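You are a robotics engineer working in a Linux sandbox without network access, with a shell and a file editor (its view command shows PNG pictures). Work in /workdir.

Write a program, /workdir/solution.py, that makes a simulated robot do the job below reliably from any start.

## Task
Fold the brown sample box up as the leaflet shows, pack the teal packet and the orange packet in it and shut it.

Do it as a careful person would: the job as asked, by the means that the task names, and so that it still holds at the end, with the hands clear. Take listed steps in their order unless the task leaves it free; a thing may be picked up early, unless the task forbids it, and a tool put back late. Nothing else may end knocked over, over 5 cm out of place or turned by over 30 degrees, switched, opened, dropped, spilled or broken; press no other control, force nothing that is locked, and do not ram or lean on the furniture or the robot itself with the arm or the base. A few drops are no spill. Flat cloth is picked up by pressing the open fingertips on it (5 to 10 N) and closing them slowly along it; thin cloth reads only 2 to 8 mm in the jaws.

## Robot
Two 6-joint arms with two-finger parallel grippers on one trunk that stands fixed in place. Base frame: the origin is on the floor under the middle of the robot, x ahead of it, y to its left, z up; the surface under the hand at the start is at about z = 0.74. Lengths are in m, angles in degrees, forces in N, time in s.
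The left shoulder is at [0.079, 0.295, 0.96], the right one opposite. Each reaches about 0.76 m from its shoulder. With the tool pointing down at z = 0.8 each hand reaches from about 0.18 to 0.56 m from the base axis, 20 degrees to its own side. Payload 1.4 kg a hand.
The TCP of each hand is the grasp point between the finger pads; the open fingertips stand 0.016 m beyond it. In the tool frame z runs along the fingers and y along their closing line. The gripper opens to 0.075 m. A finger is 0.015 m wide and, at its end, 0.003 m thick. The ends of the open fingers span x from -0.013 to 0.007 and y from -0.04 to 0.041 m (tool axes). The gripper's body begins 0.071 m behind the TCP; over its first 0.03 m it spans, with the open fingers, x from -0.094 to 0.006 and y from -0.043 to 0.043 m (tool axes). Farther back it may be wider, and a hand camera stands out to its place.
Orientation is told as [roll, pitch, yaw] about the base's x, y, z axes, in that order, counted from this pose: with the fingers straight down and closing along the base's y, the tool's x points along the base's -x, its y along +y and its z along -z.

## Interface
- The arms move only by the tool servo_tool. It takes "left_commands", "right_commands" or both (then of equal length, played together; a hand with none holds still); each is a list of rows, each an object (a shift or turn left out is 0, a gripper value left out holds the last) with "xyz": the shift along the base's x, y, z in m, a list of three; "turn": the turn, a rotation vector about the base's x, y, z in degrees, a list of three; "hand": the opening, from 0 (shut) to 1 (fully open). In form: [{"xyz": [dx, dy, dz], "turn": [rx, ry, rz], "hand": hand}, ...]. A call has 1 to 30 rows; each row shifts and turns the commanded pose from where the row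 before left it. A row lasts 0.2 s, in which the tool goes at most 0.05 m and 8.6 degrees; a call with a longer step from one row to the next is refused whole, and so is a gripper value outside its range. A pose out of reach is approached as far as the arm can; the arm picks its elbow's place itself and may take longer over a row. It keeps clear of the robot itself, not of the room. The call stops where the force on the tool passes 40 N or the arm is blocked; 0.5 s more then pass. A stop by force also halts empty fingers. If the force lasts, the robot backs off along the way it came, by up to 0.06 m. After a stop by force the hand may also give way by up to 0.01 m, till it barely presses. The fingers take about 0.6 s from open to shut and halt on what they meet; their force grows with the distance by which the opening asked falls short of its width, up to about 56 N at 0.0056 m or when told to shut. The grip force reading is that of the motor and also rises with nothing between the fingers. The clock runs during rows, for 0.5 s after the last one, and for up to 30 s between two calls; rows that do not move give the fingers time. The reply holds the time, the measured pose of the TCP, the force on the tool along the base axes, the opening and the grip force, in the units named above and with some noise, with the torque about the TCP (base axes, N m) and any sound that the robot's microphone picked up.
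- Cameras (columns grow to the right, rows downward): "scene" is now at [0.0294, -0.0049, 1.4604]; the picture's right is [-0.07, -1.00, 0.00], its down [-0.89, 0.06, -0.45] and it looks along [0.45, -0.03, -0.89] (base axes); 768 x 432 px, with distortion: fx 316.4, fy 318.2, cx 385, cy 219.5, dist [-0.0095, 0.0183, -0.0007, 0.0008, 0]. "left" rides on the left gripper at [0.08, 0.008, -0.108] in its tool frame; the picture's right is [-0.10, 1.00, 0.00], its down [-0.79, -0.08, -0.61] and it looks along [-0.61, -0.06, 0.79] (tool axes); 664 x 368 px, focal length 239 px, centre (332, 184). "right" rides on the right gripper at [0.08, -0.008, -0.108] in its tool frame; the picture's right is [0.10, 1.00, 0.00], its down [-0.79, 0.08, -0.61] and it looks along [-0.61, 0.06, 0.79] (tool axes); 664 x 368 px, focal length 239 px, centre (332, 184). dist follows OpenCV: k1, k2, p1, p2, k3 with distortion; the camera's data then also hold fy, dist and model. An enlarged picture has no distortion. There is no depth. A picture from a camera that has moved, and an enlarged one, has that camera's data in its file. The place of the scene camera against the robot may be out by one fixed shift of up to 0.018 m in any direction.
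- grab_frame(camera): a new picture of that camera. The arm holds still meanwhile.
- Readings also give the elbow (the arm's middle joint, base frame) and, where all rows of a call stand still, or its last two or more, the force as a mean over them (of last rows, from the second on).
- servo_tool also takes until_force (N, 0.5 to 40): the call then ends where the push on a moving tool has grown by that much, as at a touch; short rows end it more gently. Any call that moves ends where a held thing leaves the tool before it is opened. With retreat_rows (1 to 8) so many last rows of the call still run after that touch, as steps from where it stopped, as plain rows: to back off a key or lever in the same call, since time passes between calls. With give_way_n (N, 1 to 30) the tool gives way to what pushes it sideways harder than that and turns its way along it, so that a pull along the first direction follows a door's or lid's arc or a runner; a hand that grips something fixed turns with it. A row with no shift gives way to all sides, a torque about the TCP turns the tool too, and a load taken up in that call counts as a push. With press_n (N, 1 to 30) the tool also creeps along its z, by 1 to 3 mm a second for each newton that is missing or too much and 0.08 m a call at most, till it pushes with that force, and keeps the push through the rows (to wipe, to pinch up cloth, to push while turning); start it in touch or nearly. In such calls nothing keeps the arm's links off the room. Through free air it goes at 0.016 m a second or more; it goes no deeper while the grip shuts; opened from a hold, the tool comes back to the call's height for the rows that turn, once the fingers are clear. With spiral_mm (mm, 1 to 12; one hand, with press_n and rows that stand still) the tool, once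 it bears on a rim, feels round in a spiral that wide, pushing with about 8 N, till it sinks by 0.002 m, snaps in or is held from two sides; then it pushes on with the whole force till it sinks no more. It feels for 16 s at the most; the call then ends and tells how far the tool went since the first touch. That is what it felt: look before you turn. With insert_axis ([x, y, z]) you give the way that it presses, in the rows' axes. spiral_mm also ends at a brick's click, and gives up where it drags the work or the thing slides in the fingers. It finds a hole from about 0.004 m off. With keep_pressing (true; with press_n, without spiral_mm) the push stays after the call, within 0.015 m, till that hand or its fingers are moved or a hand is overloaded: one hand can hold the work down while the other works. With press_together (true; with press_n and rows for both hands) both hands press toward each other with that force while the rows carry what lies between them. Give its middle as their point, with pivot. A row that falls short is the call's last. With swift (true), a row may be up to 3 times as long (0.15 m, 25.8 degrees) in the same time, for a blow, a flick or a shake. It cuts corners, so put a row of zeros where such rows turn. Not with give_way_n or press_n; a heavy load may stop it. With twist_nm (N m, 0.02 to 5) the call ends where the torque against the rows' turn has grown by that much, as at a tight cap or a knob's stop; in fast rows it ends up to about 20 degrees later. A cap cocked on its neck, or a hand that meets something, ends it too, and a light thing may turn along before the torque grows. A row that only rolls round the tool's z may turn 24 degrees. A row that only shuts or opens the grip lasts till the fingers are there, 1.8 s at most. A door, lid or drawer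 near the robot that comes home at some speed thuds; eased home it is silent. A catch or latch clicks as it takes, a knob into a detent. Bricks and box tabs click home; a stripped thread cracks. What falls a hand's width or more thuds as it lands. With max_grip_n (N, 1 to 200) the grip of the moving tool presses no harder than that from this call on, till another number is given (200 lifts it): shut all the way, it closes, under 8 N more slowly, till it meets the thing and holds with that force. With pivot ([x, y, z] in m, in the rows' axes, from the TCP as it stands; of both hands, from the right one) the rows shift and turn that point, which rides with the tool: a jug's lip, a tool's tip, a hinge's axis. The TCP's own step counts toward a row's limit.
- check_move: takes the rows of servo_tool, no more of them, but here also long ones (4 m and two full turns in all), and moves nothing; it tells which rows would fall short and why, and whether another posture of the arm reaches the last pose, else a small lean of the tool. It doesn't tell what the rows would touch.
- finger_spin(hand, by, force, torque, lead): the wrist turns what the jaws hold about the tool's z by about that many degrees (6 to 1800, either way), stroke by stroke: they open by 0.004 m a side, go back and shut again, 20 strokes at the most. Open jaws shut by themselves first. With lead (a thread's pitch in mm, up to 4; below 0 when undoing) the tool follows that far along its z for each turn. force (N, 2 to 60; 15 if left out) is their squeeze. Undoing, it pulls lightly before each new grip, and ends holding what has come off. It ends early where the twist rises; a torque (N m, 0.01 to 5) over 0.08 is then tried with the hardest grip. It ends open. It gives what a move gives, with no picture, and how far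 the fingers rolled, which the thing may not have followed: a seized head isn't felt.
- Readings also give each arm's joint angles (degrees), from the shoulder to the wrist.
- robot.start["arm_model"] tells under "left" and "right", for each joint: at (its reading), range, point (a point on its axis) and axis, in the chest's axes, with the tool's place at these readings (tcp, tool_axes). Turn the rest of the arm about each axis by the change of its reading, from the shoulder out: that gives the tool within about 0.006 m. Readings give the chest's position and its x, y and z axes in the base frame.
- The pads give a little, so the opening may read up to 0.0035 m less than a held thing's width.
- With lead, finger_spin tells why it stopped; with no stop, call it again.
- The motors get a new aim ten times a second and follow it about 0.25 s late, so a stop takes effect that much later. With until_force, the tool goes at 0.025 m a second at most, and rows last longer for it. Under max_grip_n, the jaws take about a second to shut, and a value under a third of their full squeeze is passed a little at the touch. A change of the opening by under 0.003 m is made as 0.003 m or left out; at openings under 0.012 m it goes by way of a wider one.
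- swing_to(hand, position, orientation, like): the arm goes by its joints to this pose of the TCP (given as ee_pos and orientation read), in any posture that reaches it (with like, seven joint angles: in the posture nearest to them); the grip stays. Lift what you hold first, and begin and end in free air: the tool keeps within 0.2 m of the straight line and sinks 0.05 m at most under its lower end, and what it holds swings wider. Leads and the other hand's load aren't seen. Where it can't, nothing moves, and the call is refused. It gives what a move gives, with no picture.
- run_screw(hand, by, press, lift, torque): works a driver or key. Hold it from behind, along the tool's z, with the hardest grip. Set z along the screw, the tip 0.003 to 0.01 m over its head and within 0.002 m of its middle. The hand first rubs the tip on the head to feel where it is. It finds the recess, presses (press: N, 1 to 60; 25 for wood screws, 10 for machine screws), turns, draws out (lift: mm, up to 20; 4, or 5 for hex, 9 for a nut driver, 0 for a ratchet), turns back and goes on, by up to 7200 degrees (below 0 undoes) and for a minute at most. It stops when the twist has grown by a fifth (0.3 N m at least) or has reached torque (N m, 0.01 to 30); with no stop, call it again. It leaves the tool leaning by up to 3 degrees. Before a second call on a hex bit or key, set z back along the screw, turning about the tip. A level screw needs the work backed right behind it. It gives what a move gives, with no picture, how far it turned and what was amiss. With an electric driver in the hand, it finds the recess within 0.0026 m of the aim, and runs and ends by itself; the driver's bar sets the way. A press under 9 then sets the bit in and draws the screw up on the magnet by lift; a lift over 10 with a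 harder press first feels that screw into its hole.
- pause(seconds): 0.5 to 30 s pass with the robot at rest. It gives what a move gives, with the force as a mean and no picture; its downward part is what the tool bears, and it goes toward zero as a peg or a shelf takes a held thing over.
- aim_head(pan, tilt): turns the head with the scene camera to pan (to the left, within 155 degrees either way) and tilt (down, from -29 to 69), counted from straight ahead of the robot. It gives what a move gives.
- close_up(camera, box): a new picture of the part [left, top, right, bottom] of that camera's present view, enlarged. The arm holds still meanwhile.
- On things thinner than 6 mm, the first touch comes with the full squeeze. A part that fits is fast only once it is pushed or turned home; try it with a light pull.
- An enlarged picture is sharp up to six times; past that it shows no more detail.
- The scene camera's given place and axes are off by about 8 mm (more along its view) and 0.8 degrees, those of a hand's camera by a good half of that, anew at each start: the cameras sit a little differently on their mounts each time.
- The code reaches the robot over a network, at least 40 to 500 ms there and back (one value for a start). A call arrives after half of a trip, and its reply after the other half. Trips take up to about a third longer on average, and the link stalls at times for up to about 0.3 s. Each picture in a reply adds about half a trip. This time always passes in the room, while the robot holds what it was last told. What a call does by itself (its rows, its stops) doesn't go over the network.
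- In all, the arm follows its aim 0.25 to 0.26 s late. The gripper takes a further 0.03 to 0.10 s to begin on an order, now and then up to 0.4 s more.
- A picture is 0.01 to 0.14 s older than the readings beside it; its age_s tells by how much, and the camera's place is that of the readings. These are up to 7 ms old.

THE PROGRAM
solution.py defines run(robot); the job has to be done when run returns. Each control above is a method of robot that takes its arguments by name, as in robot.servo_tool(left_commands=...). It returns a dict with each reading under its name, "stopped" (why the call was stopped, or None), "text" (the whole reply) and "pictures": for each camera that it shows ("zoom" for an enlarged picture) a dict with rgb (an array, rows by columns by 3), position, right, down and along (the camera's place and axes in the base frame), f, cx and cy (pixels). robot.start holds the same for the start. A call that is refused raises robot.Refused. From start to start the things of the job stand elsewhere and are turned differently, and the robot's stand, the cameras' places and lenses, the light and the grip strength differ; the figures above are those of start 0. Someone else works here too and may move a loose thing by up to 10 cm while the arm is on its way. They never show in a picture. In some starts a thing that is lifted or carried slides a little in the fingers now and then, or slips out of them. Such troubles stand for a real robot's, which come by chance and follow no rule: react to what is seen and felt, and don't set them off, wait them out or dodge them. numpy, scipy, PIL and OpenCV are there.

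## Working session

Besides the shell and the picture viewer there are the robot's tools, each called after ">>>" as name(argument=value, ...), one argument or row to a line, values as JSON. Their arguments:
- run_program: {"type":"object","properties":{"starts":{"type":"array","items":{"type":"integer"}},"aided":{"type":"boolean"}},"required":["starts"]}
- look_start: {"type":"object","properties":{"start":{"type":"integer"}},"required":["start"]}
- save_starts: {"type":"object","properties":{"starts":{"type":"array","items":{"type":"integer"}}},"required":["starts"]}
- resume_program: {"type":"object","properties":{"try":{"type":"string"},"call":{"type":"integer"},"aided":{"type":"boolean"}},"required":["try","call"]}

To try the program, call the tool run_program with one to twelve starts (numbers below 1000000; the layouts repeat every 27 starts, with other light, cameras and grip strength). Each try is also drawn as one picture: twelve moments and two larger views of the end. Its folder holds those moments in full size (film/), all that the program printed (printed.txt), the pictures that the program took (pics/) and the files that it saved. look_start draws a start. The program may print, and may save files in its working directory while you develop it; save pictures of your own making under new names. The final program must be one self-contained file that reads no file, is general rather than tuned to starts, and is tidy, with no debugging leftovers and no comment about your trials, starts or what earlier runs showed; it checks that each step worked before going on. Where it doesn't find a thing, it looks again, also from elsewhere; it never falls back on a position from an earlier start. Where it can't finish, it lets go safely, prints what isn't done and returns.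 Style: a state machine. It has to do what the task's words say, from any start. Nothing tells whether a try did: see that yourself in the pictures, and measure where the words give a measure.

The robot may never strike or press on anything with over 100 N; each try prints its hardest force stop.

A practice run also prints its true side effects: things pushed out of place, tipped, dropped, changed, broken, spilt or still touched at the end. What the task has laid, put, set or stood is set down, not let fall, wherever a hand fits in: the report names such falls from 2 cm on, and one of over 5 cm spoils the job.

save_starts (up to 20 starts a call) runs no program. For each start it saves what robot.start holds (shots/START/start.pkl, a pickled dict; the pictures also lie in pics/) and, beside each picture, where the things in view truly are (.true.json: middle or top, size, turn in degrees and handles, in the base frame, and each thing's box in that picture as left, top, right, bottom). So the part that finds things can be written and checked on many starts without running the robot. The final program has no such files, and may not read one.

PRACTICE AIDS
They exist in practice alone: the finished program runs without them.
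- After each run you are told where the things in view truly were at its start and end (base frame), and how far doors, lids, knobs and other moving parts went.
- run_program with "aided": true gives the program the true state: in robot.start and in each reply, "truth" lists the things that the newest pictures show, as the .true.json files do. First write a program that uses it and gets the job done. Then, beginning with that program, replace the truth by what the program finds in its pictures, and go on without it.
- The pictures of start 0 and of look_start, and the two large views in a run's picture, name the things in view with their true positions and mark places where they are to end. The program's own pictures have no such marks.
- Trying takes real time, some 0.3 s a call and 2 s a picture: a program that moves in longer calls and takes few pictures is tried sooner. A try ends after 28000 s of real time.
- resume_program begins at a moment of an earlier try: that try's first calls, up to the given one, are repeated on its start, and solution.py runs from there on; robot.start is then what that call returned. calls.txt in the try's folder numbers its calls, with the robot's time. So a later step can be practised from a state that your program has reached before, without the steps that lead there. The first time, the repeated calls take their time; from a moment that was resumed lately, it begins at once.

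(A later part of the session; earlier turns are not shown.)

```bash
cd /workdir && sed -n 310,532p src/i_job.py
```

```text
        return self.decide

    def pinch_walls(self, arm, pose):
        """Squeeze the inner wall against the front wall, easing upward if its tabs catch on the base."""
        for rise in (0, 7, 14):
            self.rig.follow(arm, [pose + rise * MM * UP])
            self.rig.squeeze(arm, DOUBLE_WALL, 30)
            if arm.width < 14 * MM:
                break
        self.rig.follow(arm, [pose + -LEAN_ON * UP])
        if not self.locked:
            self.rig.squeeze(arm, 0.0, 30)
        if not 7 * MM < arm.width < 14 * MM:
            raise Trouble("the inner wall did not fold down")

    def press_tabs(self, arm):
        """Press on the top of the front wall, which that arm pinches, and work its fingers till the tabs click."""
        press, score = self.wall_press(arm, arm.joints, self.carton)
        if score < -0.7:
            raise Trouble("the top of the front wall is out of reach")
        self.begin(press, self.carton.pose)
        self.confirm()
        self.unsure = {"front": 30, "inner": 30}
        self.pin(press, self.carton.pose)
        for force in (10, 15, 21, 28):
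            if not self.locked:
                self.rig.bear_down(press.arm, force)
            for opening in (DOUBLE_WALL + 3.5 * MM, DOUBLE_WALL, 0.0):
                if not self.locked:
                    self.rig.squeeze(arm, opening, 30)
        self.rig.bear_down(press.arm, 0)
        if not self.locked:
            raise Trouble("the tabs did not click home")
        self.let_go(press.arm)

    def press_front(self):
        """Press on the inner crease of a front wall that stands by itself, with its tabs in the mouths of their slots."""
        y = (-56, -54, -58)[self.tries["press_front"] % 3 - 1]
        presses = [Press(arm, [(0, y, 51 + z, 0, 0) for z in (HOVER, -3)],
                         turn(ACROSS, -8) @ turn(ALONG, along) @ axes(-UP, flip * ACROSS))
                   for along in (0, 15, -15, 30, -30) for arm in self.rig.arms for flip in (1, -1)]
        self.arrange(lambda carton: best_stroke(presses, carton.pose, self.surroundings())[1])
        press = feasible(best_stroke(presses, self.carton.pose, self.surroundings()), "press on the front wall")
        self.begin(press, self.carton.pose)
        self.confirm()
        self.unsure = {"front": 30, "inner": 30}
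        self.pin(press, self.carton.pose)
        for force in (12, 18, 24, 30):
            if not self.locked:
                self.rig.bear_down(press.arm, force)
                self.rig.wait(2)
        self.rig.bear_down(press.arm, 0)
        if not self.locked:
            raise Trouble("the tabs did not click home")
        self.let_go(press.arm)
        self.look()
        return self.decide

    def raise_back(self):
        return self.roll("back", 38)

    def bend_on_lid(self, names, peak, most, dwell, yaws):
        def way(arm, name):
            end = -1 if name == "wing-" else 1
            return (pinches(arm, name, [22], -end * np.array([20, 5]), end * np.array([15, 0, 30, -15, 45, -30])),
                    lambda carton: [carton.bent({name: max(12, carton.angles[name])}), carton.bent({name: peak})])

        ways = [way(arm, name) for name in names for arm in (self.right, self.left)]
        self.overbend(*self.prepare(ways, yaws=yaws), most, dwell, 3 * MM)
        return self.decide

    def raise_wing(self):
        return self.bend_on_lid([n for n in WINGS if self.carton.angles[n] < 35], 105, 115, 0, range(-150, -29, 15))

    def wing_team(self, name, carton):
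        """The strokes for folding a wing flat onto the lid and for pressing the lid onto the table meanwhile."""
        end, back = (1 if name == "wing+" else -1), carton.angles["back"]
        keys = [(end * (67.2 + out), 180, z, 0, 0) for out, z in FLATTENING]
        pushes = [Stroke(arm, keys, turn(ACROSS, along) @ turn(ALONG, end * lean) @ axes(-UP, toward(spin)))
                  for along in (0, 15, -15, 30, -30) for lean in (25, 15) for spin in (0, 180, 30, 210, -30, 150)
                  for arm in self.rig.arms]
        holds = [Stroke(arm, [(-end * x, 61.5 + out * toward(a)[0], HOVER + out * toward(a)[1], 0, 0)
                              for a in steps(back + 8, 0, 12)], R)
                 for R in downward((15, 28, 40)) if end * R[0, 2] > 0.1
                 for arm in self.rig.arms for x, out in ((30, 115), (30, 85))]
        tipped = carton.resting(True)
        frame = tipped.frames["back"]
        spared = tipped.dots([other for other in NAMES if other != name]), tipped.dots()
        team, score = best_team(pushes, holds, frame, self.surroundings(), spared)
        return team, min(score, (frame([0, 0.19, 0])[:2] - self.corner).min() / 0.03)

    def square_wing(self):
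        """Fold each wing flat onto the lid, so that it springs back to a little past square."""
        names = [name for name in WINGS if self.carton.angles[name] < SQUARE_WING]
        self.arrange(lambda carton: min(self.wing_team(name, carton)[1] for name in names), range(-165, -14, 15))
        for name in names:
            push, hold = feasible(self.wing_team(name, self.carton), f"fold the {name} flat")
            tipped = self.carton.resting(True)
            self.begin(hold, tipped.frames["back"])
            poses = [pose for pose, _ in hold.on(tipped.frames["back"])]
            self.rig.follow(hold.arm, [*poses, poses[-1] + -(HOVER * MM + BEAR_DOWN) * UP], 0.2)
            self.carton = tipped
            self.begin(push, tipped.frames["back"])
            self.look()
            poses = [pose for pose, _ in push.on(self.carton.frames["back"])]
            self.rig.follow(push.arm, poses[:2])
            self.rig.settle(push.arm)
            self.unsure = {name: 30}
            self.rig.insist(push.arm, [*poses[2:], poses[-1] + -5 * MM * UP], most=0.05, within=3.5 * MM)
            self.rig.wait(min(8 * self.tries["square_wing"], 60))
            self.rig.follow(push.arm, poses[::-1], 0.3)
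            self.carton = self.carton.bent({name: 93})
            self.let_go(push.arm, hold.arm)
            self.look(**{name: 8})
        return self.decide

    def bend_flap(self):
        return self.bend_on_lid(["flap"], 100, 104, 0, range(-195, 1, 15))

    def bend_lid(self):
        """Lay the back wall on the table and raise the lid from it by a wing, so that its crease gives."""
        def plan_for(carton):
            back = carton.angles["back"]
            tipped = [carton.bent({"lid": angle}).pitched(61.5, back) for angle in (back, 68, back)]
            return [carton, *tipped, carton.bent({"lid": 38, **dict.fromkeys(WINGS, 100)})]

        ways = [(pinches(arm, name, [19], end * np.array([0, 15, -15]), end * np.array([45, 30, 60, 15, 0, 75])), plan_for)
                for arm in self.rig.arms for name, end in zip(WINGS, (1, -1))]
        arm, plan = self.prepare(ways, yaws=range(-195, 1, 15))
        self.unsure = {"lid": 30}
        self.lead(arm, *plan[1:3])
        self.rig.wait(15)
        self.lead(arm, plan[3], press=5 * MM)
        self.lead(arm, plan[4], press=MM)
        self.let_go(arm)
        self.carton = self.carton.bent({name: plan[0].angles[name] for name in WINGS})
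        self.look(lid=10)
        return self.decide

    def locate(self, colour):
        """Find a packet anew, in the box or on the table."""
        for view in self.search(self.packets.get(colour, self.carton.pose).p):
            boxed, lying = boxed_at(view, colour, self.carton), find_packet(view, colour)
            if boxed is not None:
                self.packets.pop(colour, None)
                self.packed[colour] = boxed
                return
            if lying:
                self.packets[colour] = lying
                return
        raise Trouble(f"the {colour} packet is not to be seen")

    def way_onto(self, colour, packet, arm, R, carton):
        """The way down onto a packet with the tool's axes at R to it, the easier of its two frames and the rating."""
        stroke = Stroke(arm, [(0, 0, 60, 0, 70), (0, 0, 9 - GRIP_DEPTH, 0, 70)], R)
        frames = [packet @ Pose(R=turn(UP, half)) for half in (0, 180)]
        around = self.surroundings(but=colour).plus(carton.dots())
        return stroke, *easiest(frames, lambda frame, floor: stroke.rate(frame, around, floor))

    def grips_on(self, colour, packet):
        """Each arm and tool axes by which the packet can be taken across its width."""
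        return [(arm, R) for R in PACKET_GRIPS for arm in self.rig.arms
                if self.way_onto(colour, packet, arm, R, self.carton)[2] > 0.4]

    def way_in(self, carton, options, also=lambda stroke: 2.0):
        """The easiest of these strokes into the box, which may brush its side walls, and its rating."""
        walls = Obstacles(self.corner, self.things).plus(carton.dots(set(HINGES) - set(SIDES)))

        def rate(stroke, floor):
            score = stroke.rate(carton.pose, walls, floor)
            return min(score, also(stroke)) if score > floor else score

        return easiest(options, rate, 0.9)

    def draw_near(self):
        """Slide a packet that is hard to take toward the nearest place where it is easy, or make room for that."""
        colour = min(self.packets, key=self.order.index)
        packet, around = self.packets[colour], self.surroundings(but=colour).plus(self.carton.dots())
        rest = cKDTree(around.points)

        def rate(shift, _):
            swept = np.vstack([packet(PACKET_CORNERS) + part * shift for part in (0.25, 0.5, 0.75, 1)])
            free = min(rest.query(swept)[0].min(), (swept[:, :2] - self.corner).min()) > 0.012
            return len(self.grips_on(colour, packet + 0.75 * shift)) if free else -1

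        shift, count = easiest([far * toward(way) for far in steps(0.04, 0.24, 0.041) for way in range(0, 360, 20)], rate, 3)
        if count < 1:
            self.order.reverse()
            self.arrange(lambda carton: cdist(carton.corners(), [packet.p - 0.1 * ACROSS]).min() / 0.1 - 0.8)
        else:
            self.slide(self.rig.arms, packet, [(0, 0, 9)], capped(shift, 0.1), around, press=LEAN_ON)
        return self.decide

    def pack(self):
        """Take the next packet to a free half of the box, which is first put where that is easy."""
        for colour in [colour for colour in COLOURS if colour not in self.packed]:
            self.locate(colour)
        if not self.packets or set(self.packed) - self.laid:
            return self.decide
        colour, *later = sorted(self.packets, key=self.order.index)
        grips = {colour: self.grips_on(colour, packet) for colour, packet in self.packets.items()}
        if not grips[colour]:
            return self.draw_near
        half = self.free_half(colour)

        def best(carton, colour, half):
            return self.way_in(carton, [setting_down(half, *grip) for grip in grips[colour]],
                               lambda put: self.way_onto(colour, self.packets[colour], put.arm, put.R, carton)[2])

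        def rate(carton):
            score = best(carton, colour, half)[1]
            for other in later:
                score = min(score, max(0.5, best(carton, other, -half)[1])) if score > 0.5 and grips[other] else score
            return min(score, max(0.5, self.closing_team(carton)[1])) if score > 0.5 else score

        if not self.arrange(rate, yaws=range(-210, 31, 15)):
            return self.draw_near
        put = best(self.carton, colour, half)[0]
        self.pick_up(colour, *self.way_onto(colour, self.packets[colour], put.arm, put.R, self.carton)[:2])
        self.make_way(put.arm, put.sweep(self.carton.pose))
        self.bring(put.arm, put.on(self.carton.pose)[0][0])
        self.confirm()
        self.set_down(colour, put)
```

```bash
cd /workdir && cat src/h_work.py src/g_plan.py
```

```text
# ---------------------------------------------------------------- skills

CAMERA_IN_TOOL = np.array([0.08, 0.0, -0.108])
SIGHT_IN_TOOL = unit([-0.3, 0.0, 0.95])
PARKED = np.array([45.0, 10.0, 95.0, 74.0, 0.0, 5.0])
LEAN_ON = 8 * MM
PRESS_ON = 14 * MM
BEAR_DOWN = 26 * MM
GENTLY = 0.12
SLIP = 1.1
RECOGNISED = 0.27
TABLE_TOP = [[x, y, TABLE] for x in (0.22, 0.75) for y in (-0.15, 0.42)]
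LID_PARTS = carried_by("back")
SPRUNG_OPEN, SHUT = {"back": 46, "lid": 39, "flap": 56}, {"back": 88, "lid": 88, "flap": 90}
SQUARE_FIRST = [0, -15, 15, -30, 30, -45, 45]
KEPT_SHARE = [0, 15, 60], [0.5, 0.565, 0.6]


class Bench:
    """What is known of the table and the things on it, and the skills that work with them."""

    def __init__(self, robot):
        self.rig = Rig(robot)
        self.left, self.right = self.rig.arms
        self.rng = np.random.default_rng(0)
        self.carton = None
        self.corner = (0.0, -1.0)
        self.things = np.zeros((0, 3))
        self.packets = {}
        self.packed = {}
        self.held = {}
        self.load = None
        self.unsure = {}
        self.overview = None

    @property
    def locked(self):
        """Whether both tabs of the front wall have been heard to click home."""
        return self.rig.clicks >= 2

    def surroundings(self, arm=None, but=None):
        """All but the carton and the packet named; the other arm counts if this one is given."""
        clouds = [pose(PACKET_DOTS) for colour, pose in self.packets.items() if colour != but]
        found = Obstacles(self.corner, self.things).plus(*clouds)
        other = self.rig.other(arm)
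        return found.beside(other, [other.joints], other.width) if arm else found

    def obstacles(self, arm):
        return self.surroundings(arm).plus(self.carton.dots())

    def travel(self, arm, goal, opening=None, obstacles=None):
        """Go through free air to a pose or to joints."""
        arm.drifted(np.zeros(6))
        joints = arm.joints_for(goal) if isinstance(goal, Pose) else goal
        if spare(joints) < 0:
            raise Trouble(f"the {arm.name} arm cannot reach there")
        opening = arm.opening if opening is None else opening
        path = route(arm, joints, obstacles or self.obstacles(arm), max(opening, arm.opening))
        self.rig.drive({arm: path}, openings={arm: opening})

    def park(self, arm):
        self.travel(arm, PARKED * [arm.side, 1, 1, 1, 1, arm.side], WIDE)

    def lookouts(self, arm, target, obstacles, gap, count, far=0.27):
        """Joints from which the hand's camera has the target in plain sight."""
        found = []
        for _ in range(200 * count):
            R = axes(turn(toward(self.rng.uniform(0, 360)), self.rng.uniform(0, 60)) @ -UP,
                     toward(self.rng.uniform(0, 360)))
            joints = arm.joints_for(Pose(target - R @ (SIGHT_IN_TOOL * self.rng.uniform(0.18, far) + CAMERA_IN_TOOL), R))
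            if spare(joints) > 6 and (R @ SIGHT_IN_TOOL)[2] < -0.55 and obstacles.gap(arm, joints, WIDE) > gap:
                found.append(joints)
                if len(found) == count:
                    break
        return found

    def stand_by(self, arm):
        """Take the hand to its own side of the carton, where its camera looks at it."""
        middle = self.carton.at(0, 0, 25)
        options = self.lookouts(arm, middle, self.obstacles(arm), 0.03, 60, far=0.33)

        def cost(joints):
            beside = (arm.side * (hand_skin(arm.pose_of(joints), WIDE) - middle)[:, 1]).min()
            return 3000 * max(0.0, 0.12 - beside) + np.abs(joints - arm.wanted).max()

        if options:
            self.travel(arm, min(options, key=cost), WIDE)
        else:
            self.park(arm)

    def close_view(self, points):
        """An enlarged picture of these points from the scene camera."""
        pixels = self.overview.project(points)[0]
        middle, size = (pixels.max(0) + pixels.min(0)) / 2, self.overview.size
        half = min(max(((np.ptp(pixels, axis=0) + 30) / size).max(), 0.2), 1.0) * size / 2
        middle = np.clip(middle, half, size - half)
        return self.rig.view("scene", [*(middle - half), *(middle + half)])

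    def look(self, **doubt):
        """Measure the carton anew, and with it how far the hands are off and where nearby packets lie."""
        views = [self.close_view(self.carton.corners())] + [self.rig.view(arm.name) for arm in self.rig.arms]
        fit = self.measure(views, doubt)
        if fit.match < RECOGNISED:
            raise Trouble("the carton does not look as it should")
        self.carton, self.unsure = fit.carton, {}
        for arm, drift in zip(self.rig.arms, fit.drifts[1:]):
            arm.drifted(drift)
        self.packets = {colour: find_packet(views[0], colour) or pose for colour, pose in self.packets.items()}

    def measure(self, views, doubt):
        """The best fit of the carton, which may have tipped onto its back wall or off it unless it is held."""
        if any(self.held.values()) and self.carton.tilt > 5:
            return measured(self.carton, views, {"shift": 0.012, "turn": 5, **doubt})
        creeping = {name: 1.2 for name in (("back", "lid") if self.locked else SIDES) if self.carton.angles[name] > 20}
        guesses = [self.carton] if self.held else self.postures()
        return max((measured(guess, views, {**creeping, **doubt} if guess.tilt < 5 else {**doubt, "back": 0})
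                    for guess in guesses), key=lambda fit: fit.evidence)

    def postures(self):
        """The ways in which the carton can rest by itself."""
        if self.carton.angles["back"] > 70:
            return [self.carton.laid().bent(angles) for angles in (SHUT if self.carton.gape > 16 else {}, SPRUNG_OPEN)]
        return [self.carton.resting(tipped) for tipped in {False, self.carton.angles["back"] > 20}]

    def confirm(self, **doubt):
        """A last look from close by; returns the small motion by which the carton lies off where it was thought."""
        expected = self.carton
        self.look(**doubt)
        distance, angle = self.carton.pose.apart(expected.pose)
        if distance > 0.025 or angle > 12:
            raise Trouble("the carton has moved")
        return self.carton.laid().pose @ expected.laid().pose.inverse()

    def search(self, near):
        """Views in which to seek a thing that was last known there: from the head, then from the hands."""
        for arm in self.rig.arms:
            self.park(arm)
        yield self.close_view([near + 0.17 * toward(way) for way in range(0, 360, 90)])
        yield self.close_view(TABLE_TOP)
        for spot in [near, self.carton.at(0, 0), *(self.carton.at(*170 * toward(way)) for way in range(0, 360, 60))]:
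            for arm in self.rig.arms:
                for joints in self.lookouts(arm, spot, self.obstacles(arm), 0.03, 1, far=0.35):
                    self.travel(arm, joints)
                    yield self.rig.view(arm.name)
                    self.park(arm)

    def make_way(self, arm, postures, swept=NOTHING):
        """Take the other hand, if it is idle, out of the way of these postures and of what they move."""
        other = self.rig.other(arm)
        zones = (Obstacles(self.corner).beside(arm, postures, AJAR), 0.05), (Obstacles(self.corner, swept), ROOMY)
        if other not in self.held and any(zone.gap(other, other.joints, other.width) < room for zone, room in zones):
            self.park(other)

    def take(self, pinch, plan):
        """Close the fingers on the panel, after a last look; returns the plan fitted to where the carton lies."""
        arm = pinch.arm
        self.make_way(arm, pinch.sweep(self.carton, plan), np.vstack([carton.dots() for carton in through(plan, 15)]))
        self.travel(arm, pinch.entry(self.carton, plan[0]).back(RUN_UP), AJAR)
        motion = self.confirm(**{pinch.name: 3})
        plan = [carton.moved(motion) for carton in plan]
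        pose = pinch.entry(self.carton, plan[0])
        if min(spare(arm.joints_for(pose.back(way))) for way in (0, RUN_UP)) < -0.5:
            raise Trouble(f"the {pinch.name} has moved out of reach")
        self.rig.follow(arm, [pose.back(RUN_UP)])
        self.rig.settle(arm, 2 * MM)
        self.rig.follow(arm, [pose])
        self.rig.settle(arm)
        self.held[arm] = pinch
        if not self.rig.hold(arm, 200, PINCHED, 2 * MM):
            raise Trouble(f"the {arm.name} fingers did not close on the {pinch.name}")
        self.carton = plan[0]
        return plan

    def grasp(self, options, plan):
        """Take the pinch, out of these, that best leads the carton through the plan."""
        rated = best_pinch(options, plan, self.surroundings(), self.carton)
        return self.take(feasible(rated, f"pinch the {options[0].name}"), plan)

    def lead(self, arm, *cartons, press=LEAN_ON, pace=0.6):
        """Bring the carton by the pinched panel through these states, leaning on the table."""
        states = through([self.carton, *cartons], 8)
        poses = [self.held[arm].on(carton) + -press * UP for carton in states]
        try:
            self.rig.follow(arm, poses, pace)
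        except Trouble:
            self.carton = states[np.argmin([np.dot(pose.apart(arm.pose), [500, 1]) for pose in poses])]
            raise
        self.carton = states[-1]

    def let_go(self, *arms, opening=AJAR):
        for arm in arms:
            if arm in self.held:
                if self.held.pop(arm):
                    self.rig.grip(arm, opening)
                self.withdraw(arm, -arm.goal.R[:, 2] * RUN_UP)

    def withdraw(self, arm, shift):
        """Move the tool that way from where it is, bending aside where the arm does not reach."""
        here = Pose(arm.pose.p, arm.goal.R)
        ends = [Pose(here.p + shift + aside * 0.4 * np.linalg.norm(shift) * way, turn(way, aside * angle) @ here.R)
                for aside in (0, 0.5, 1) for angle in (0, 15) for way in BALL if way @ shift > -MM]
        end, _ = easiest(ends, lambda pose, _: spare(arm.joints_for(pose)), 3.0)
        self.rig.follow(arm, [end or here])

    def overbend(self, arm, plan, most, dwell, press=LEAN_ON):
        """Hold the pinched panel well past its place, as far as there is room, so that it springs back to there."""
        pinch, last = self.held[arm], plan[-1]
        for angle in np.arange(last.angles[pinch.name], most + 1, 2):
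            if best_pinch([pinch], [plan[-1], last.bent({pinch.name: angle})], self.surroundings(arm))[1] < 0.05:
                break
            last = last.bent({pinch.name: angle})
        self.unsure = {pinch.name: 40}
        self.lead(arm, *plan[1:], last, press=press)
        if dwell:
            self.rig.wait(dwell)
        rest = last.angles[pinch.name] * np.interp(dwell, *KEPT_SHARE)
        self.lead(arm, last.bent({pinch.name: rest + 11}), press=press)
        self.lead(arm, self.carton.laid(), press=0)
        self.let_go(arm)
        self.carton = self.carton.bent({pinch.name: rest})
        self.stand_by(arm)
        self.look(**{pinch.name: 8})

    def wall_pinches(self, arm, name):
        """Pinches on a side wall that keep above the packets, and above the table where the wall leans far out."""
        out = 29 if self.packed or self.carton.angles[name] < 45 else 23
        return pinches(arm, name, [out], [0, -25, 25], SQUARE_FIRST)

    def carry(self, goal, suits=lambda carton: False):
        """Bring the carton by a side wall to that place, or to one that suits, with as many grips as it takes."""
        walls = [self.wall_pinches(arm, name) for arm in (self.right, self.left) for name in SIDES
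                 if self.carton.angles[name] > 30]
        for _ in range(6):
            ways = [(options, between(self.carton, Carton(goal.pose, self.carton.angles), share))
                    for share in (1.0, 0.7, 0.4, 0.2) for options in walls]
            way, score = easiest(ways, lambda way, _: best_pinch(*way, self.surroundings(), self.carton, 0.6)[1], 0.6)
            if score < FEASIBLE:
                spots = [(x, y, 19.5 if self.packed else 1.5) for x in (0, -30, 30) for y in (0, -25, 25)]
                self.drag(self.rig.arms, spots, capped((goal.pose.p - self.carton.pose.p) * [1, 1, 0], 0.07))
            else:
                arm = way[0][0].arm
                self.lead(arm, *self.grasp(*way)[1:], press=2 * MM)
                self.let_go(arm)
                self.look()
            distance, angle = self.carton.pose.apart(goal.pose)
            if distance < 0.025 and angle < 8 or suits(self.carton):
                return
        raise Trouble("the carton could not be brought into place")

    def best_place(self, rate, yaws):
        """The nearest place on the table where the carton is rated well even if it lies a little askew."""
        rest = cKDTree(self.surroundings().points)

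        def rating(place, floor):
            score = (place.dots().mean(0)[:2] - self.corner - 0.02).min() / 0.02
            if score > floor:
                swept = np.vstack([carton.dots()[::3] for carton in between(self.carton, place, size=15)[1:]])
                score = min(score, rest.query(swept, distance_upper_bound=0.05)[0].min() / 0.02)
            for askew in (-3, 3):
                if score > max(floor, 0.0):
                    score = min(score, rate(place.moved(Pose.about(place.pose.p, UP, askew))))
            return score

        yaws = [yaw for yaw in yaws if abs(yaw + 140 - wrap(self.carton.yaw + 140)) < 172]
        stations = itertools.product((0.38, 0.42, 0.46), self.corner[1] + steps(0.08, 0.28, 0.041), yaws)
        places = sorted((Carton.lying(*place, self.carton.angles) for place in stations),
                        key=lambda place: np.dot(place.pose.apart(self.carton.pose), [500, 1]))
        return easiest(places, rating, 0.8)

    def arrange(self, rate, yaws=range(-210, -59, 15)):
        """Bring the carton to where the next step is rated well enough; tells whether it lies so now."""
        for wanted in (0.65, 0.4, FEASIBLE):
            here = rate(self.carton)
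            if here >= wanted:
                return True
            place, score = self.best_place(rate, yaws)
            if score > max(here + 0.1, FEASIBLE):
                self.carry(place, lambda carton: rate(carton) >= wanted)
        return rate(self.carton) >= FEASIBLE

    def prepare(self, ways, **where):
        """Arrange the carton for one of the ways, each some pinches and what gives their plan, and take hold.

        Returns the arm and the plan.
        """
        def best(carton):
            return easiest(ways, lambda way, _: best_pinch(way[0], way[1](carton), self.surroundings(), carton, 0.9)[1], 0.9)

        self.arrange(lambda carton: best(carton)[1], **where)
        options, plan_for = feasible(best(self.carton), f"pinch the {ways[0][0][0].name}")
        return options[0].arm, self.grasp(options, plan_for(self.carton))

    def team_up(self, team, **where):
        """Arrange the carton for the two strokes that team picks on it, and return them."""
        self.arrange(lambda carton: team(carton)[1], **where)
        return feasible(team(self.carton), "bring both hands to the carton")

    def begin(self, stroke, frame, swept=NOTHING):
        """Bring the hand to the start of a stroke."""
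        self.make_way(stroke.arm, stroke.sweep(frame), swept)
        self.travel(stroke.arm, *stroke.on(frame)[0])
        self.held[stroke.arm] = None

    def pin(self, stroke, frame, press=PRESS_ON):
        """From the start of a pin's stroke, press on the thing."""
        arm, (pose, _) = stroke.arm, stroke.on(frame)[0]
        self.rig.follow(arm, [pose])
        self.rig.settle(arm, 2 * MM)
        self.rig.follow(arm, [pose + -(HOVER * MM + press) * UP], GENTLY)

    def slide(self, arms, frame, spots, shift, around, own=NOTHING, press=PRESS_ON):
        """Push a thing, with its own points, along the table under the fingertips of an arm, which is returned."""
        ends = [(frame + way, around.plus(own + way)) for way in (0 * shift, shift)]
        rated = easiest(pins(arms, spots, (0, 15, 28, 42, 55)), lambda pin, floor: min(pin.rate(*end, floor) for end in ends))
        stroke = feasible(rated, "slide a thing that has to be moved")
        self.begin(stroke, frame, np.vstack([own + part * shift for part in (0.5, 1)]))
        self.pin(stroke, frame, press)
        self.rig.follow(stroke.arm, [stroke.arm.goal + SLIP * shift], 0.3)
        self.let_go(stroke.arm)
        return stroke.arm

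    def drag(self, arms, spots, shift):
        """Slide the carton under fingertips on one of these spots (mm) of its base."""
        before = self.carton
        arm = self.slide(arms, before.pose, spots, shift, self.surroundings(), before.dots())
        self.carton = before.moved(Pose(0.85 * shift))
        self.stand_by(arm)
        self.look()


# ---------------------------------------------------------------- choosing grips

PINCHED = 3 * MM
AJAR = 34 * MM
RUN_UP = 0.045
HOVER = 12
FEASIBLE = 0.15


class Pinch:
    """The fingers on both faces of a panel, with their tips out (mm) from its crease and along it from its middle.

    They point at the crease but for the lean (degrees); flip tells which way round the hand is.
    """

    def __init__(self, arm, name, out, along, lean, flip):
        panel = PANELS[name]
        self.arm, self.name, self.choice = arm, name, (out, int(along), int(lean), flip)
        pointing = panel.axis * math.sin(math.radians(lean)) - panel.outward * math.cos(math.radians(lean))
        self.local = tips_at(panel.pivot + (panel.outward * out + panel.axis * along) * MM, axes(pointing, flip * UP))

    def on(self, carton):
        return carton.frames[self.name] @ self.local

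    def entry(self, standing, first):
        """The pose for the first carton, shifted so that the panel, as it stands, lies midway between the fingers."""
        pose = self.on(first)
        return pose + pose.R[:, 1] * (pose.R[:, 1] @ (self.on(standing).p - pose.p))

    def sweep(self, standing, plan):
        """The joints by which the arm takes this pinch and leads the carton through the plan."""
        poses = [self.entry(standing, plan[0]).back(RUN_UP)] + [self.on(carton) for carton in through(plan, 25)]
        return [joints for joints in map(self.arm.joints_for, poses) if joints is not None]

    def clear_of(self, carton):
        """The points of the carton that these fingers must not touch."""
        flat = [n for n in carried_by(self.name) if n == self.name or abs(carton.angles[n]) < 12]
        return carton.dots([n for n in NAMES if n not in flat])


def pinches(arm, name, outs, alongs, leans):
    return [Pinch(arm, name, *choice) for choice in itertools.product(outs, alongs, leans, (1, -1))]


class Stroke:
    """A way for the fingertips over a thing.

    Each key holds their x, y and z (mm) in its frame, their tilt about its x (degrees) and their opening (mm).
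    """

    def __init__(self, arm, keys, R):
        self.arm, self.keys, self.R = arm, keys, R

    def on(self, frame):
        return [(frame @ tips_at(np.array([x, y, z]) * MM, turn(ACROSS, tilt) @ self.R), opening * MM)
                for x, y, z, tilt, opening in self.keys]

    def sweep(self, frame):
        return [self.arm.joints_for(pose) for pose, _ in self.on(frame)[::1 + len(self.keys) // 8]]

    def rate(self, frame, obstacles, floor=0.0):
        return ease(self.arm, [(pose, opening, obstacles) for pose, opening in self.on(frame)], floor)


class Press(Stroke):
    """A stroke that ends in a hard push straight down, for which the arm has to be stiff."""

    def rate(self, frame, obstacles, floor=0.0):
        score = super().rate(frame, obstacles, floor)
        if score > floor:
            score = min(score, (9 - self.arm.yielding(self.sweep(frame)[-1])[1] / MM) / 4)
        return score


def strokes(arms, keys, leans=(0, -15, 15, -30, 30)):
    """The stroke with the fingers closing along the thing's y, by either hand, either way round and leaning sideways."""
    return [Stroke(arm, keys, turn(ALONG, lean) @ axes(-UP, flip * ALONG))
            for lean in leans for arm in arms for flip in (1, -1)]


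def downward(leans):
    """Tool axes all round that lean so many degrees from straight down."""
    return [turn(toward(way), lean) @ axes(-UP, toward(spin))
            for lean in leans for way in range(0, 360 if lean else 1, 45) for spin in range(0, 360, 45)]


def pins(arms, spots, leans=(0, 15, 28)):
    """The ways down onto one of the spots (mm) with shut fingers, and up again."""
    return [Stroke(arm, [(x, y, z + HOVER, 0, 0), (x, y, z + 30, 0, 0)], R)
            for R in downward(leans) for arm in arms for x, y, z in spots]


def ease(arm, stages, floor=-9.0):
    """How safely (1 or more is ample, 0 is at a limit) the arm passes stages of pose, opening and obstacles.

    The rating is given up once it falls under the floor.
    """
    score, path = 2.0, []
    for pose, _, _ in stages:
        path.append(arm.joints_for(pose))
        score = min(score, spare(path[-1]) / 8)
        if score <= floor:
            return score
    for joints, (_, opening, obstacles) in zip(path, stages):
        fingers, body = obstacles.gaps(arm, joints, opening)
        score = min(score, (fingers - HALF) / 0.004, (body - HALF) / 0.012, arm.trust(joints))
        if score <= floor:
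            break
    return score


def easiest(options, rate, enough=1.2):
    """The first option rated as enough, or else the best one, with its rating."""
    best, top = None, -1.0
    for option in options:
        score = rate(option, top)
        if score > top:
            best, top = option, score
            if top >= enough:
                break
    return best, top


def feasible(rated, purpose):
    """The option, provided that its rating will do."""
    option, score = rated
    if score < FEASIBLE:
        raise Trouble(f"there is no way to {purpose}")
    return option


def best_pinch(options, cartons, obstacles, standing=None, enough=1.2):
    """The easiest pinch that leads the carton through these states, after being taken on the standing one."""
    cartons = through(cartons, 9)
    checked = [*cartons[-1:0:-3], cartons[0]]
    during = [obstacles.plus(options[0].clear_of(carton)) for carton in checked]
    before = standing and obstacles.plus(standing.dots())
    released = cartons[-1].bent({options[0].name: min(cartons[-1].angles[options[0].name], 100)})

    def rate(pinch, floor):
        score = min(2.0, 0.5 + spare(pinch.arm.joints_for(pinch.on(released).back(RUN_UP))) / 8)
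        for carton in checked + cartons:
            score = min(score, spare(pinch.arm.joints_for(pinch.on(carton))) / 8)
            if score <= floor:
                return score
        stages = [(pinch.on(carton), PINCHED, rest) for carton, rest in zip(checked, during)]
        if standing:
            entry = pinch.entry(standing, cartons[0])
            stages += [(entry.back(way), AJAR, before) for way in (0, RUN_UP / 2, RUN_UP)]
        return min(score, ease(pinch.arm, stages, floor))

    return easiest(options, rate, enough)


def best_stroke(options, frame, obstacles, enough=1.2):
    return easiest(options, lambda stroke, floor: stroke.rate(frame, obstacles, floor), enough)


def best_helper(helps, arm, postures, opening, frame, around):
    """The easiest stroke for the other hand while this arm is in these postures."""
    return best_stroke([stroke for stroke in helps if stroke.arm is not arm], frame, around.beside(arm, postures, opening))


def best_team(leads, helps, frame, around, spared=(NOTHING, NOTHING), also=lambda lead: 2.0):
    """The easiest two strokes for the two hands at once, each clear of its own points, and their rating."""
    helpers = {}

    def rate(stroke, floor):
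        score = stroke.rate(frame, around.plus(spared[0]), floor)
        if score > max(floor, 0.0):
            helpers[stroke], room = best_helper(helps, stroke.arm, stroke.sweep(frame), stroke.keys[0][4] * MM,
                                                frame, around.plus(spared[1]))
            score = min(score, room)
        return min(score, also(stroke)) if score > max(floor, 0.0) else score

    lead, score = easiest(leads, rate, 0.9)
    return (lead, helpers.get(lead)), score
```

```bash
cd /workdir && cat src/a_head.py src/c_model.py && sed -n 60,306p src/f_rig.py
```

```text
import itertools
import math
import re
from collections import Counter
from contextlib import suppress

import cv2
import numpy as np
from scipy.optimize import least_squares
from scipy.spatial import ConvexHull, cKDTree
from scipy.spatial.distance import cdist
from scipy.spatial.transform import Rotation

ACROSS, ALONG, UP = np.eye(3)
TABLE = 0.74
MM = 0.001


class Trouble(Exception):
    """A step did not go as planned."""


# ---------------------------------------------------------------- geometry

def unit(v):
    v = np.asarray(v, float)
    return v / np.linalg.norm(v)


def capped(v, most):
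    return v * min(1.0, most / (np.linalg.norm(v) + 1e-9))


def twist(vector):
    return cv2.Rodrigues(np.array(vector, float))[0]


def twist_of(R):
    return Rotation.from_matrix(R).as_rotvec()


def turn(axis, degrees):
    return twist(unit(axis) * np.radians(degrees))


def heading(v):
    return np.degrees(np.arctan2(v[1], v[0]))


def toward(degrees):
    return turn(UP, degrees)[:, 0]


def wrap(degrees):
    return (degrees + 180.0) % 360.0 - 180.0


def axes(z, y):
    """Tool axes with the fingers along z, closing as nearly along y as can be."""
    z = unit(z)
    y = unit(y - z * (z @ np.asarray(y, float)))
    return np.column_stack([np.cross(y, z), y, z])


def steps(start, end, size):
    """Even steps of at most that size, with both ends."""
    return np.linspace(start, end, 1 + max(1, math.ceil(np.abs(np.subtract(end, start)).max() / size)))


class Pose:
    """A place with axes, or the rigid motion that leads there."""

    def __init__(self, p=(0, 0, 0), R=np.eye(3)):
        self.p, self.R = np.array(p, float), np.array(R, float)

    @classmethod
    def about(cls, point, axis, degrees):
        R = turn(axis, degrees)
        return cls(point - R @ point, R)

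    def __call__(self, points):
        return np.asarray(points) @ self.R.T + self.p

    def __matmul__(self, other):
        return Pose(self(other.p), self.R @ other.R)

    def __add__(self, shift):
        return Pose(self.p + shift, self.R)

    def inverse(self):
        return Pose(-self.p @ self.R, self.R.T)

    def back(self, distance):
        return self + -distance * self.R[:, 2]

    def apart(self, other):
        """Distance (m) and angle (degrees) to another pose."""
        cosine = ((self.R * other.R).sum() - 1) / 2
        return np.linalg.norm(self.p - other.p), math.degrees(math.acos(min(1.0, max(-1.0, cosine))))

    def line_to(self, other, size=8 * MM):
        """Poses along the straight way to another, without this one."""
        distance, angle = self.apart(other)
        spin = twist_of(other.R @ self.R.T)
        return [Pose(self.p + (other.p - self.p) * t, twist(spin * t) @ self.R)
                for t in steps(0, 1, 1 / max(distance / size, angle / 4, 1))[1:]]

# ---------------------------------------------------------------- the carton

HALF = 1.5 * MM


class Panel:
    """One flat part of the blank. Its outline (mm) starts and ends at its hinge."""

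    def __init__(self, parent, outward, outline):
        self.parent = parent
        self.outline = np.array([[x, y, 0.0] for x, y in outline]) * MM
        self.pivot = (self.outline[0] + self.outline[-1]) / 2
        self.outward = np.array([*outward, 0.0])
        self.axis = np.cross(self.outward, UP)
        hull = cv2.convexHull(np.float32(outline))[:, 0] * MM
        along = np.roll(hull, -1, 0) - hull
        self.normals = along[:, ::-1] * [1, -1] / np.linalg.norm(along, axis=1)[:, None]
        self.offsets = (self.normals * hull).sum(1)
        low, high = self.outline.min(0), self.outline.max(0)
        grid = np.array([[x, y, 0.0] for x in steps(low[0], high[0], 7 * MM) for y in steps(low[1], high[1], 7 * MM)])
        rim = [steps(a, b, 5 * MM) for a, b in zip(self.outline, self.outline[1:])]
        self.dots = np.vstack([grid[self.covers(grid, -MM)], *rim])

    def covers(self, flat, rim=0.0):
        return (flat[:, :2] @ self.normals.T - self.offsets).max(1) < rim


def blank():
    """The blank with x to its right, y toward the lid and the middle of the base at the origin."""
    def even(half):
        return half + [(-x, y) for x, y in half[::-1]]

    panels = {"base": Panel(None, (0, 0), even([(71.5, -61.5), (71.5, 61.5)]))}
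    for s, tag in ((1, "+"), (-1, "-")):
        def sided(points):
            return [(s * x, y) for x, y in points]

        side = "side" + tag
        panels[side] = Panel("base", (s, 0), sided([(71.5, -58.3), (118.5, -58.3), (118.5, 58.3), (71.5, 58.3)]))
        panels["front ear" + tag] = Panel(side, (0, -1), sided(
            [(74.1, -58.3), (74.1, -117.6), (106.5, -117.6), (116.8, -98), (116.8, -58.3)]))
        panels["back ear" + tag] = Panel(side, (0, 1), sided(
            [(74.1, 58.3), (74.1, 114), (106.8, 114), (116.8, 94), (116.8, 58.3)]))
    panels["front"] = Panel("base", (0, -1), even([(72.6, -61.5), (72.6, -109.6)]))
    panels["top"] = Panel("front", (0, -1), even([(68.3, -109.6), (68.3, -116.5)]))
    panels["inner"] = Panel("top", (0, -1), even(
        [(65.3, -116.5), (65.3, -161.5), (56, -161.5), (54, -164.5), (23.5, -164.5), (21.5, -161.5)]))
    panels["back"] = Panel("base", (0, 1), even([(71.1, 61.5), (71.1, 109.6)]))
    panels["lid"] = Panel("back", (0, 1), even([(67.2, 109.6), (67.2, 222.7)]))
    panels["flap"] = Panel("lid", (0, 1), even([(61.5, 222.7), (50.6, 262.3)]))
    for s, tag in ((1, "+"), (-1, "-")):
        panels["wing" + tag] = Panel("lid", (s, 0), [(s * x, y) for x, y in [
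            (67.2, 115.8), (74.2, 117.4), (83.2, 123.4), (93.3, 136.4), (106.5, 160.5), (106.5, 200.7), (67.2, 216)]])
    return panels


PANELS = blank()
NAMES = list(PANELS)
HINGES = NAMES[1:]
SIDES, WINGS = ["side+", "side-"], ["wing+", "wing-"]
EARS = ["back ear-", "back ear+", "front ear-", "front ear+"]
SLOTS = [np.array([[s * 20.7, -57, 0], [s * 57, -57, 0], [s * 57, -52.4, 0], [s * 20.7, -52.4, 0]]) * MM
         for s in (1, -1)]


def carried_by(name):
    """The panel and all that hangs on it."""
    found = [name]
    for other in NAMES:
        if PANELS[other].parent in found:
            found.append(other)
    return found


class Carton:
    """Where the base lies and how far (degrees) each crease is folded."""

    def __init__(self, pose, angles=None):
        self.pose = pose
        self.angles = {**dict.fromkeys(HINGES, 0.0), **(angles or {})}
        self.frames = {"base": pose}
        for name in HINGES:
            panel = PANELS[name]
            self.frames[name] = self.frames[panel.parent] @ Pose.about(panel.pivot, panel.axis, self.angles[name])

    @classmethod
    def lying(cls, x, y, yaw, angles=None):
        return cls(Pose([x, y, TABLE + HALF], turn(UP, yaw)), angles)

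    @property
    def yaw(self):
        return heading(self.pose.R[:, 0])

    @property
    def tilt(self):
        return math.degrees(math.acos(min(1.0, self.pose.R[2, 2])))

    @property
    def gape(self):
        """How far (degrees) the lid stands above the level of the base."""
        return 180 - self.angles["back"] - self.angles["lid"]

    def bent(self, angles):
        return Carton(self.pose, {**self.angles, **angles})

    def moved(self, motion):
        return Carton(motion @ self.pose, self.angles)

    def at(self, x, y, z=0.0):
        return self.on("base", x, y, z)

    def on(self, name, x, y, z=0.0):
        """The place in the room of a point (mm) given on the flat blank."""
        return self.frames[name](np.array([x, y, z]) * MM)

    def hinge(self, name):
        """The middle and the axis of a crease in the room."""
        return self.frames[name](PANELS[name].pivot), self.frames[name].R @ PANELS[name].axis

    def corners(self, names=NAMES):
        return np.vstack([self.frames[n](PANELS[n].outline) for n in names])

    def dots(self, names=NAMES):
        return np.vstack([self.frames[n](PANELS[n].dots) for n in names])

    def pitched(self, y, degrees):
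        """Tipped about the line across the blank at y (mm); above 0 the front rises."""
        return self.moved(Pose.about(self.at(0, y), -self.pose.R[:, 0], degrees))

    def laid(self):
        return Carton.lying(*self.pose.p[:2], self.yaw, self.angles)

    def resting(self, tipped):
        """On the table with its back crease where it is: on its base, or tipped onto its back wall."""
        flat = self.laid()
        flat = flat.moved(Pose((self.at(0, 61.5) - flat.at(0, 61.5)) * [1, 1, 0]))
        return flat.pitched(61.5, self.angles["back"]) if tipped else flat


def between(start, end, share=1.0, size=20.0):
    """Cartons along the way from one to another, some millimetres or degrees apart."""
    spin = twist_of(end.pose.R @ start.pose.R.T)
    a, b = (np.array(list(carton.angles.values())) for carton in (start, end))
    distance, angle = start.pose.apart(end.pose)
    span = max(distance / MM / 2, angle, np.abs(b - a).max(), 1.0)
    return [Carton(Pose(start.pose.p + (end.pose.p - start.pose.p) * t, twist(spin * t) @ start.pose.R),
                   dict(zip(HINGES, a + (b - a) * t))) for t in steps(0, share, size / span)]


def through(cartons, size=20.0):
    return cartons[:1] + [c for a, b in zip(cartons, cartons[1:]) for c in between(a, b, size=size)[1:]]
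            lifted = joints - [0, rng.uniform(4, 25), 0, 0, 0, 0]
        return bounded(lifted + rng.normal(0, 8 * daring, 6))

    found = []
    for attempt in range(1500):
        stations = [arm.wanted, goal]
        if attempt:
            stations[1:1] = [above(pose, q, min(1.0, attempt / 200)) for (pose, _), q in zip(ends, stations)]
        if attempt > 30 and attempt % 2:
            stations.insert(2, bounded((stations[1] + stations[2]) / 2 + rng.normal([0, -20, 0, 0, 0, 0], 15)))
        path = np.vstack([steps(a, b, 1.5)[1:] for a, b in zip(stations, stations[1:])])
        if all(clear(q, np.interp(attempt, [400, 1200], [1.0, 0.4])) for q in rng.permutation(path)):
            found.append(path)
        if found and (not attempt or attempt > 400 or len(found) == 3):
            break
    if not found:
        raise Trouble(f"no free way for the {arm.name} arm")
    return min(found, key=len)


# ---------------------------------------------------------------- driving the robot

STILL = {"xyz": [0, 0, 0], "turn": [0, 0, 0]}
GREATEST_LEAD = 0.11


class Rig:
    """The robot with its two arms and three cameras, in true coordinates."""

    def __init__(self, robot):
        self.robot = robot
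        self.left, self.right = self.arms = Arm("left", robot.start), Arm("right", robot.start)
        self.head_mount = Pose()
        self.greys = {}
        self.clicks = 0

    def other(self, arm):
        return self.left if arm is self.right else self.right

    def call(self, name, **arguments):
        try:
            reply = getattr(self.robot, name)(**arguments)
        except self.robot.Refused as refusal:
            raise Trouble(f"{name} was refused: {refusal}") from None
        if "left_ee_pos" in reply:
            for arm in self.arms:
                arm.take(reply)
        self.clicks += sum(line.count("click") for line in reply["text"].splitlines() if line.startswith("heard"))
        return reply

    def play(self, rows, **options):
        """Run each arm's rows together."""
        patience = 10
        while any(rows.values()):
            count = min(30, max(map(len, rows.values())))
            reply = self.call("servo_tool", **options,
                              **{arm.name + "_commands": (own + [STILL] * count)[:count] for arm, own in rows.items()})
            if reply["stopped"]:
                rows = self.after_stop(rows, reply["stopped"], patience)
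            elif "out of reach" in reply["text"]:
                rows = self.after_shortfall(rows, reply["text"], patience)
            else:
                rows = {arm: own[count:] for arm, own in rows.items()}
                continue
            patience -= 1

    def after_stop(self, rows, why, patience):
        """The rows that go on, if all that happened is that card which was only being pushed left the fingers."""
        left = re.search(r"row (\d+) \((\w+) hand\): the held thing left", why)
        if left and patience and not getattr(self, left[2]).holds:
            return {arm: arm.rows_back(rows.get(arm, [])[int(left[1]) - 1:]) for arm in self.arms}
        for arm in self.arms:
            if arm in rows:
                arm.forget_aim()
            else:
                self.call("servo_tool", **{arm.name + "_commands": arm.rows_back([])})
        raise Trouble(f"a move was cut short ({why})")

    def after_shortfall(self, rows, text, patience):
        """The rows that go on, if a row was only just out of reach."""
        shorts = re.findall(r"(left|right) hand out of reach.*?row (\d+).*?short by ([\d.]+) m and ([\d.]+) degrees", text)
        done = min((int(row) for _, row, _, _ in shorts), default=30)
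        rows, slight = {arm: own[done:] for arm, own in rows.items()}, bool(shorts and patience)
        for name, _, distance, angle in shorts:
            arm = getattr(self, name)
            arm.fall_short(rows.get(arm, []), float(distance), float(angle))
            slight &= float(distance) < 0.012 and float(angle) < 6
        if slight:
            return rows
        for arm, rest in rows.items():
            arm.aim, arm.wanted = arm.aim_before(rest), arm.joints
        raise Trouble("a move led out of reach")

    def drive(self, paths, pace=1.0, openings=None):
        """Lead each arm along its path of joints, all ending together; pace 1 is about 0.15 m a second."""
        paths = {arm: np.vstack([arm.wanted, path]) for arm, path in paths.items()}
        lengths = {}
        for arm, path in paths.items():
            poses = [arm.pose_of(q) for q in path]
            strides = np.array([a.apart(b) for a, b in zip(poses, poses[1:])]) / [0.03, 6.0]
            strides = np.maximum(strides.max(1), np.abs(np.diff(path, axis=0)).max(1) / 7)
            lengths[arm] = np.cumsum([0, *(strides + 1e-6)])
        count = math.ceil(max(length[-1] for length in lengths.values()) / pace)
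        rows = {}
        for arm, path in paths.items():
            marks = np.linspace(0, lengths[arm][-1], count + 1)[1:]
            stations = np.column_stack([np.interp(marks, lengths[arm], joint) for joint in path.T])
            rows[arm] = [row for q in stations for row in arm.rows_to(q)]
            if openings and openings.get(arm, arm.opening) != arm.opening:
                widths = steps(arm.opening, openings[arm], 6 * MM)
                for row, width in zip(np.linspace(0, len(rows[arm]) - 1, len(widths)).astype(int), widths):
                    rows[arm][row]["hand"] = width / WIDE
                arm.opening = openings[arm]
        self.play(rows)

    def follow(self, arm, poses, pace=0.5):
        """Lead the tool in straight lines through the poses."""
        self.drive({arm: arm.path_through(poses)}, pace)

    def together(self, keys, pace=0.25):
        """Lead each tool straight to its pose and opening."""
        self.drive({arm: arm.path_through([pose]) for arm, (pose, _) in keys.items()}, pace,
                   {arm: opening for arm, (_, opening) in keys.items()})

    def settle(self, arm, within=1.0 * MM):
        """Take out what the arm, in free air, has fallen short of its goal."""
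        for tolerance in [within] * 4 + [within + 2 * MM] * 4:
            distance, angle = arm.pose.apart(arm.goal)
            if distance < tolerance and angle < 700 * tolerance:
                break
            arm.learn_lag()
            self.play({arm: arm.rows_to(arm.wanted)})

    def insist(self, arm, poses, ways=np.eye(3), most=0.03, within=2.5 * MM, lead=np.zeros(3)):
        """Get through the poses against what resists in these directions; returns the lead that the aim then has."""
        ways = np.array(ways)
        for pose in poses:
            for _ in range(4):
                self.drive({arm: arm.path_through([pose + lead], most + 0.015)}, 0.3)
                short, before = ways @ (pose.p - arm.pose.p) @ ways, lead
                lead = capped(lead + capped(1.2 * short, 0.012), most)
                if np.linalg.norm(short) < within or np.linalg.norm(lead - before) < 2 * MM:
                    break
        return before

    def bear_down(self, arm, force):
        """Press straight down with fingertips that touch, aiming each joint ahead by what it gives under that force."""
        turns, give = arm.yielding(arm.joints)
        self.drive({arm: [bounded(arm.joints - min(force, GREATEST_LEAD / give) * turns)]}, 0.15)

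    def grip(self, arm, opening, **options):
        arm.opening, arm.holds = opening, False
        self.play({arm: [{**STILL, "hand": opening / WIDE}, STILL]}, **options)

    def hold(self, arm, force, width, tolerance):
        """Shut the fingers; tells whether they now hold something of that width."""
        self.grip(arm, 0.0, max_grip_n=force)
        arm.holds = abs(arm.width - width) < tolerance
        return arm.holds

    def squeeze(self, arm, opening, force):
        """Close the fingers on something that gives, till they have come to rest."""
        self.grip(arm, opening, max_grip_n=force)
        for _ in range(6):
            before = arm.width
            self.wait(1)
            if before - arm.width < 0.3 * MM:
                break

    def wait(self, seconds):
        for part in np.diff(steps(0, seconds, 30)):
            self.call("pause", seconds=float(part))

    def swing(self, arm, joints):
        """Go by the robot's own joint move, which also sets what the motors are told."""
        pose = arm.chain(joints)[3]
        orientation = Rotation.from_matrix(pose.R @ np.diag([-1.0, 1.0, -1.0])).as_euler("xyz", degrees=True)
        self.call("swing_to", hand=arm.name, position=pose.p.tolist(), orientation=orientation.tolist())
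        arm.aim, arm.wanted, arm.way = pose, joints, np.zeros(6)

    def view(self, camera, box=None):
        """A new picture with its camera put in its true place."""
        if box is None:
            picture = self.call("grab_frame", camera=camera)["pictures"][camera]
        else:
            picture = self.call("close_up", camera=camera, box=[int(v) for v in box])["pictures"]["zoom"]
        view = View(picture, self.greys.get(camera, (0.0, 0.05)))
        self.greys.setdefault(camera, view.grey)
        view.arm = next((arm for arm in self.arms if arm.name == camera), None)
        view.given = view.arm.read.inverse() @ view.camera if view.arm else view.camera
        view.joints = view.arm.joints if view.arm else None
        view.place(self.camera_of(view))
        if view.arm:
            view.play = view.arm.play_of(view.position)
        own = len(FINGER) * 2 + 1
        view.hide_behind([TRUNK] + [body for arm in self.arms
                                    for body in arm.bodies(arm.joints, arm.width)[:own if arm is view.arm else None]])
        return view

    def camera_of(self, view):
        if view.arm is None:
            return view.given @ self.head_mount
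        return view.arm.pose_of(view.joints) @ view.given @ view.arm.mount


class Calibration:
    """Finds the errors of the joints' readings and of the cameras' mounts from views of the blank lying still."""

    ARM_DOUBT = [1.0, 2.0, 2.0, 3.0, 3.0, 3.0] + [0.004] * 3 + [0.01] * 3
    DOUBT = np.array(2 * ARM_DOUBT + [0.009] * 3 + [0.012] * 3 + [0.05, 0.05, 10.0])
    SLACK = np.diag([0.7 * MM] * 3 + [0.003] * 3) ** 2

    def __init__(self, rig, carton):
        self.rig, self.first, self.carton = rig, carton, carton
        self.state = np.zeros(len(self.DOUBT))
        self.sightings = {}
        self.put(self.state)

    def put(self, state):
        values = state * self.DOUBT
        for arm, own in zip(self.rig.arms, (values[:12], values[12:24])):
            arm.errors, arm.mount = own[:6], Pose(own[6:9], twist(own[9:]))
        self.rig.head_mount = Pose(values[24:27], twist(values[27:30]))
        return Pose(self.first.pose.p + [*values[30:32], 0], turn(UP, values[32]) @ self.first.pose.R)

    def misfit(self, state):
        blank, misses = self.put(state), []
        for view, (camera, seen, weight) in self.sightings.items():
            expected = camera @ self.rig.camera_of(view).inverse() @ blank
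            miss = weight @ np.concatenate([expected.p - seen.p, cv2.Rodrigues(expected.R @ seen.R.T)[0][:, 0]])
            misses.append(miss / (1 + miss @ miss / 40) ** 0.35)
        return np.concatenate([state, *misses])

    def sight(self, view, reaches):
        """Fit the blank in one view; tells whether it was found there."""
        view.place(self.rig.camera_of(view))
        fit = max((Fit(self.carton, [view], {"shift": 0.02, "turn": 5}, r) for r in (reaches, (4, 3, 2, 1.5, 1.5))),
                  key=lambda fit: fit.match)
        self.sightings.pop(view, None)
        if fit.match > 0.2 and fit.count > 25:
            weight = np.linalg.cholesky(np.linalg.inv(fit.covariance[:6, :6] + self.SLACK)).T
            self.sightings[view] = view.camera, fit.carton.pose, weight
        return view in self.sightings

    def solve(self):
        self.state = least_squares(self.misfit, self.state, method="lm", xtol=1e-4, ftol=1e-5).x
        self.carton = Carton(self.put(self.state))
```

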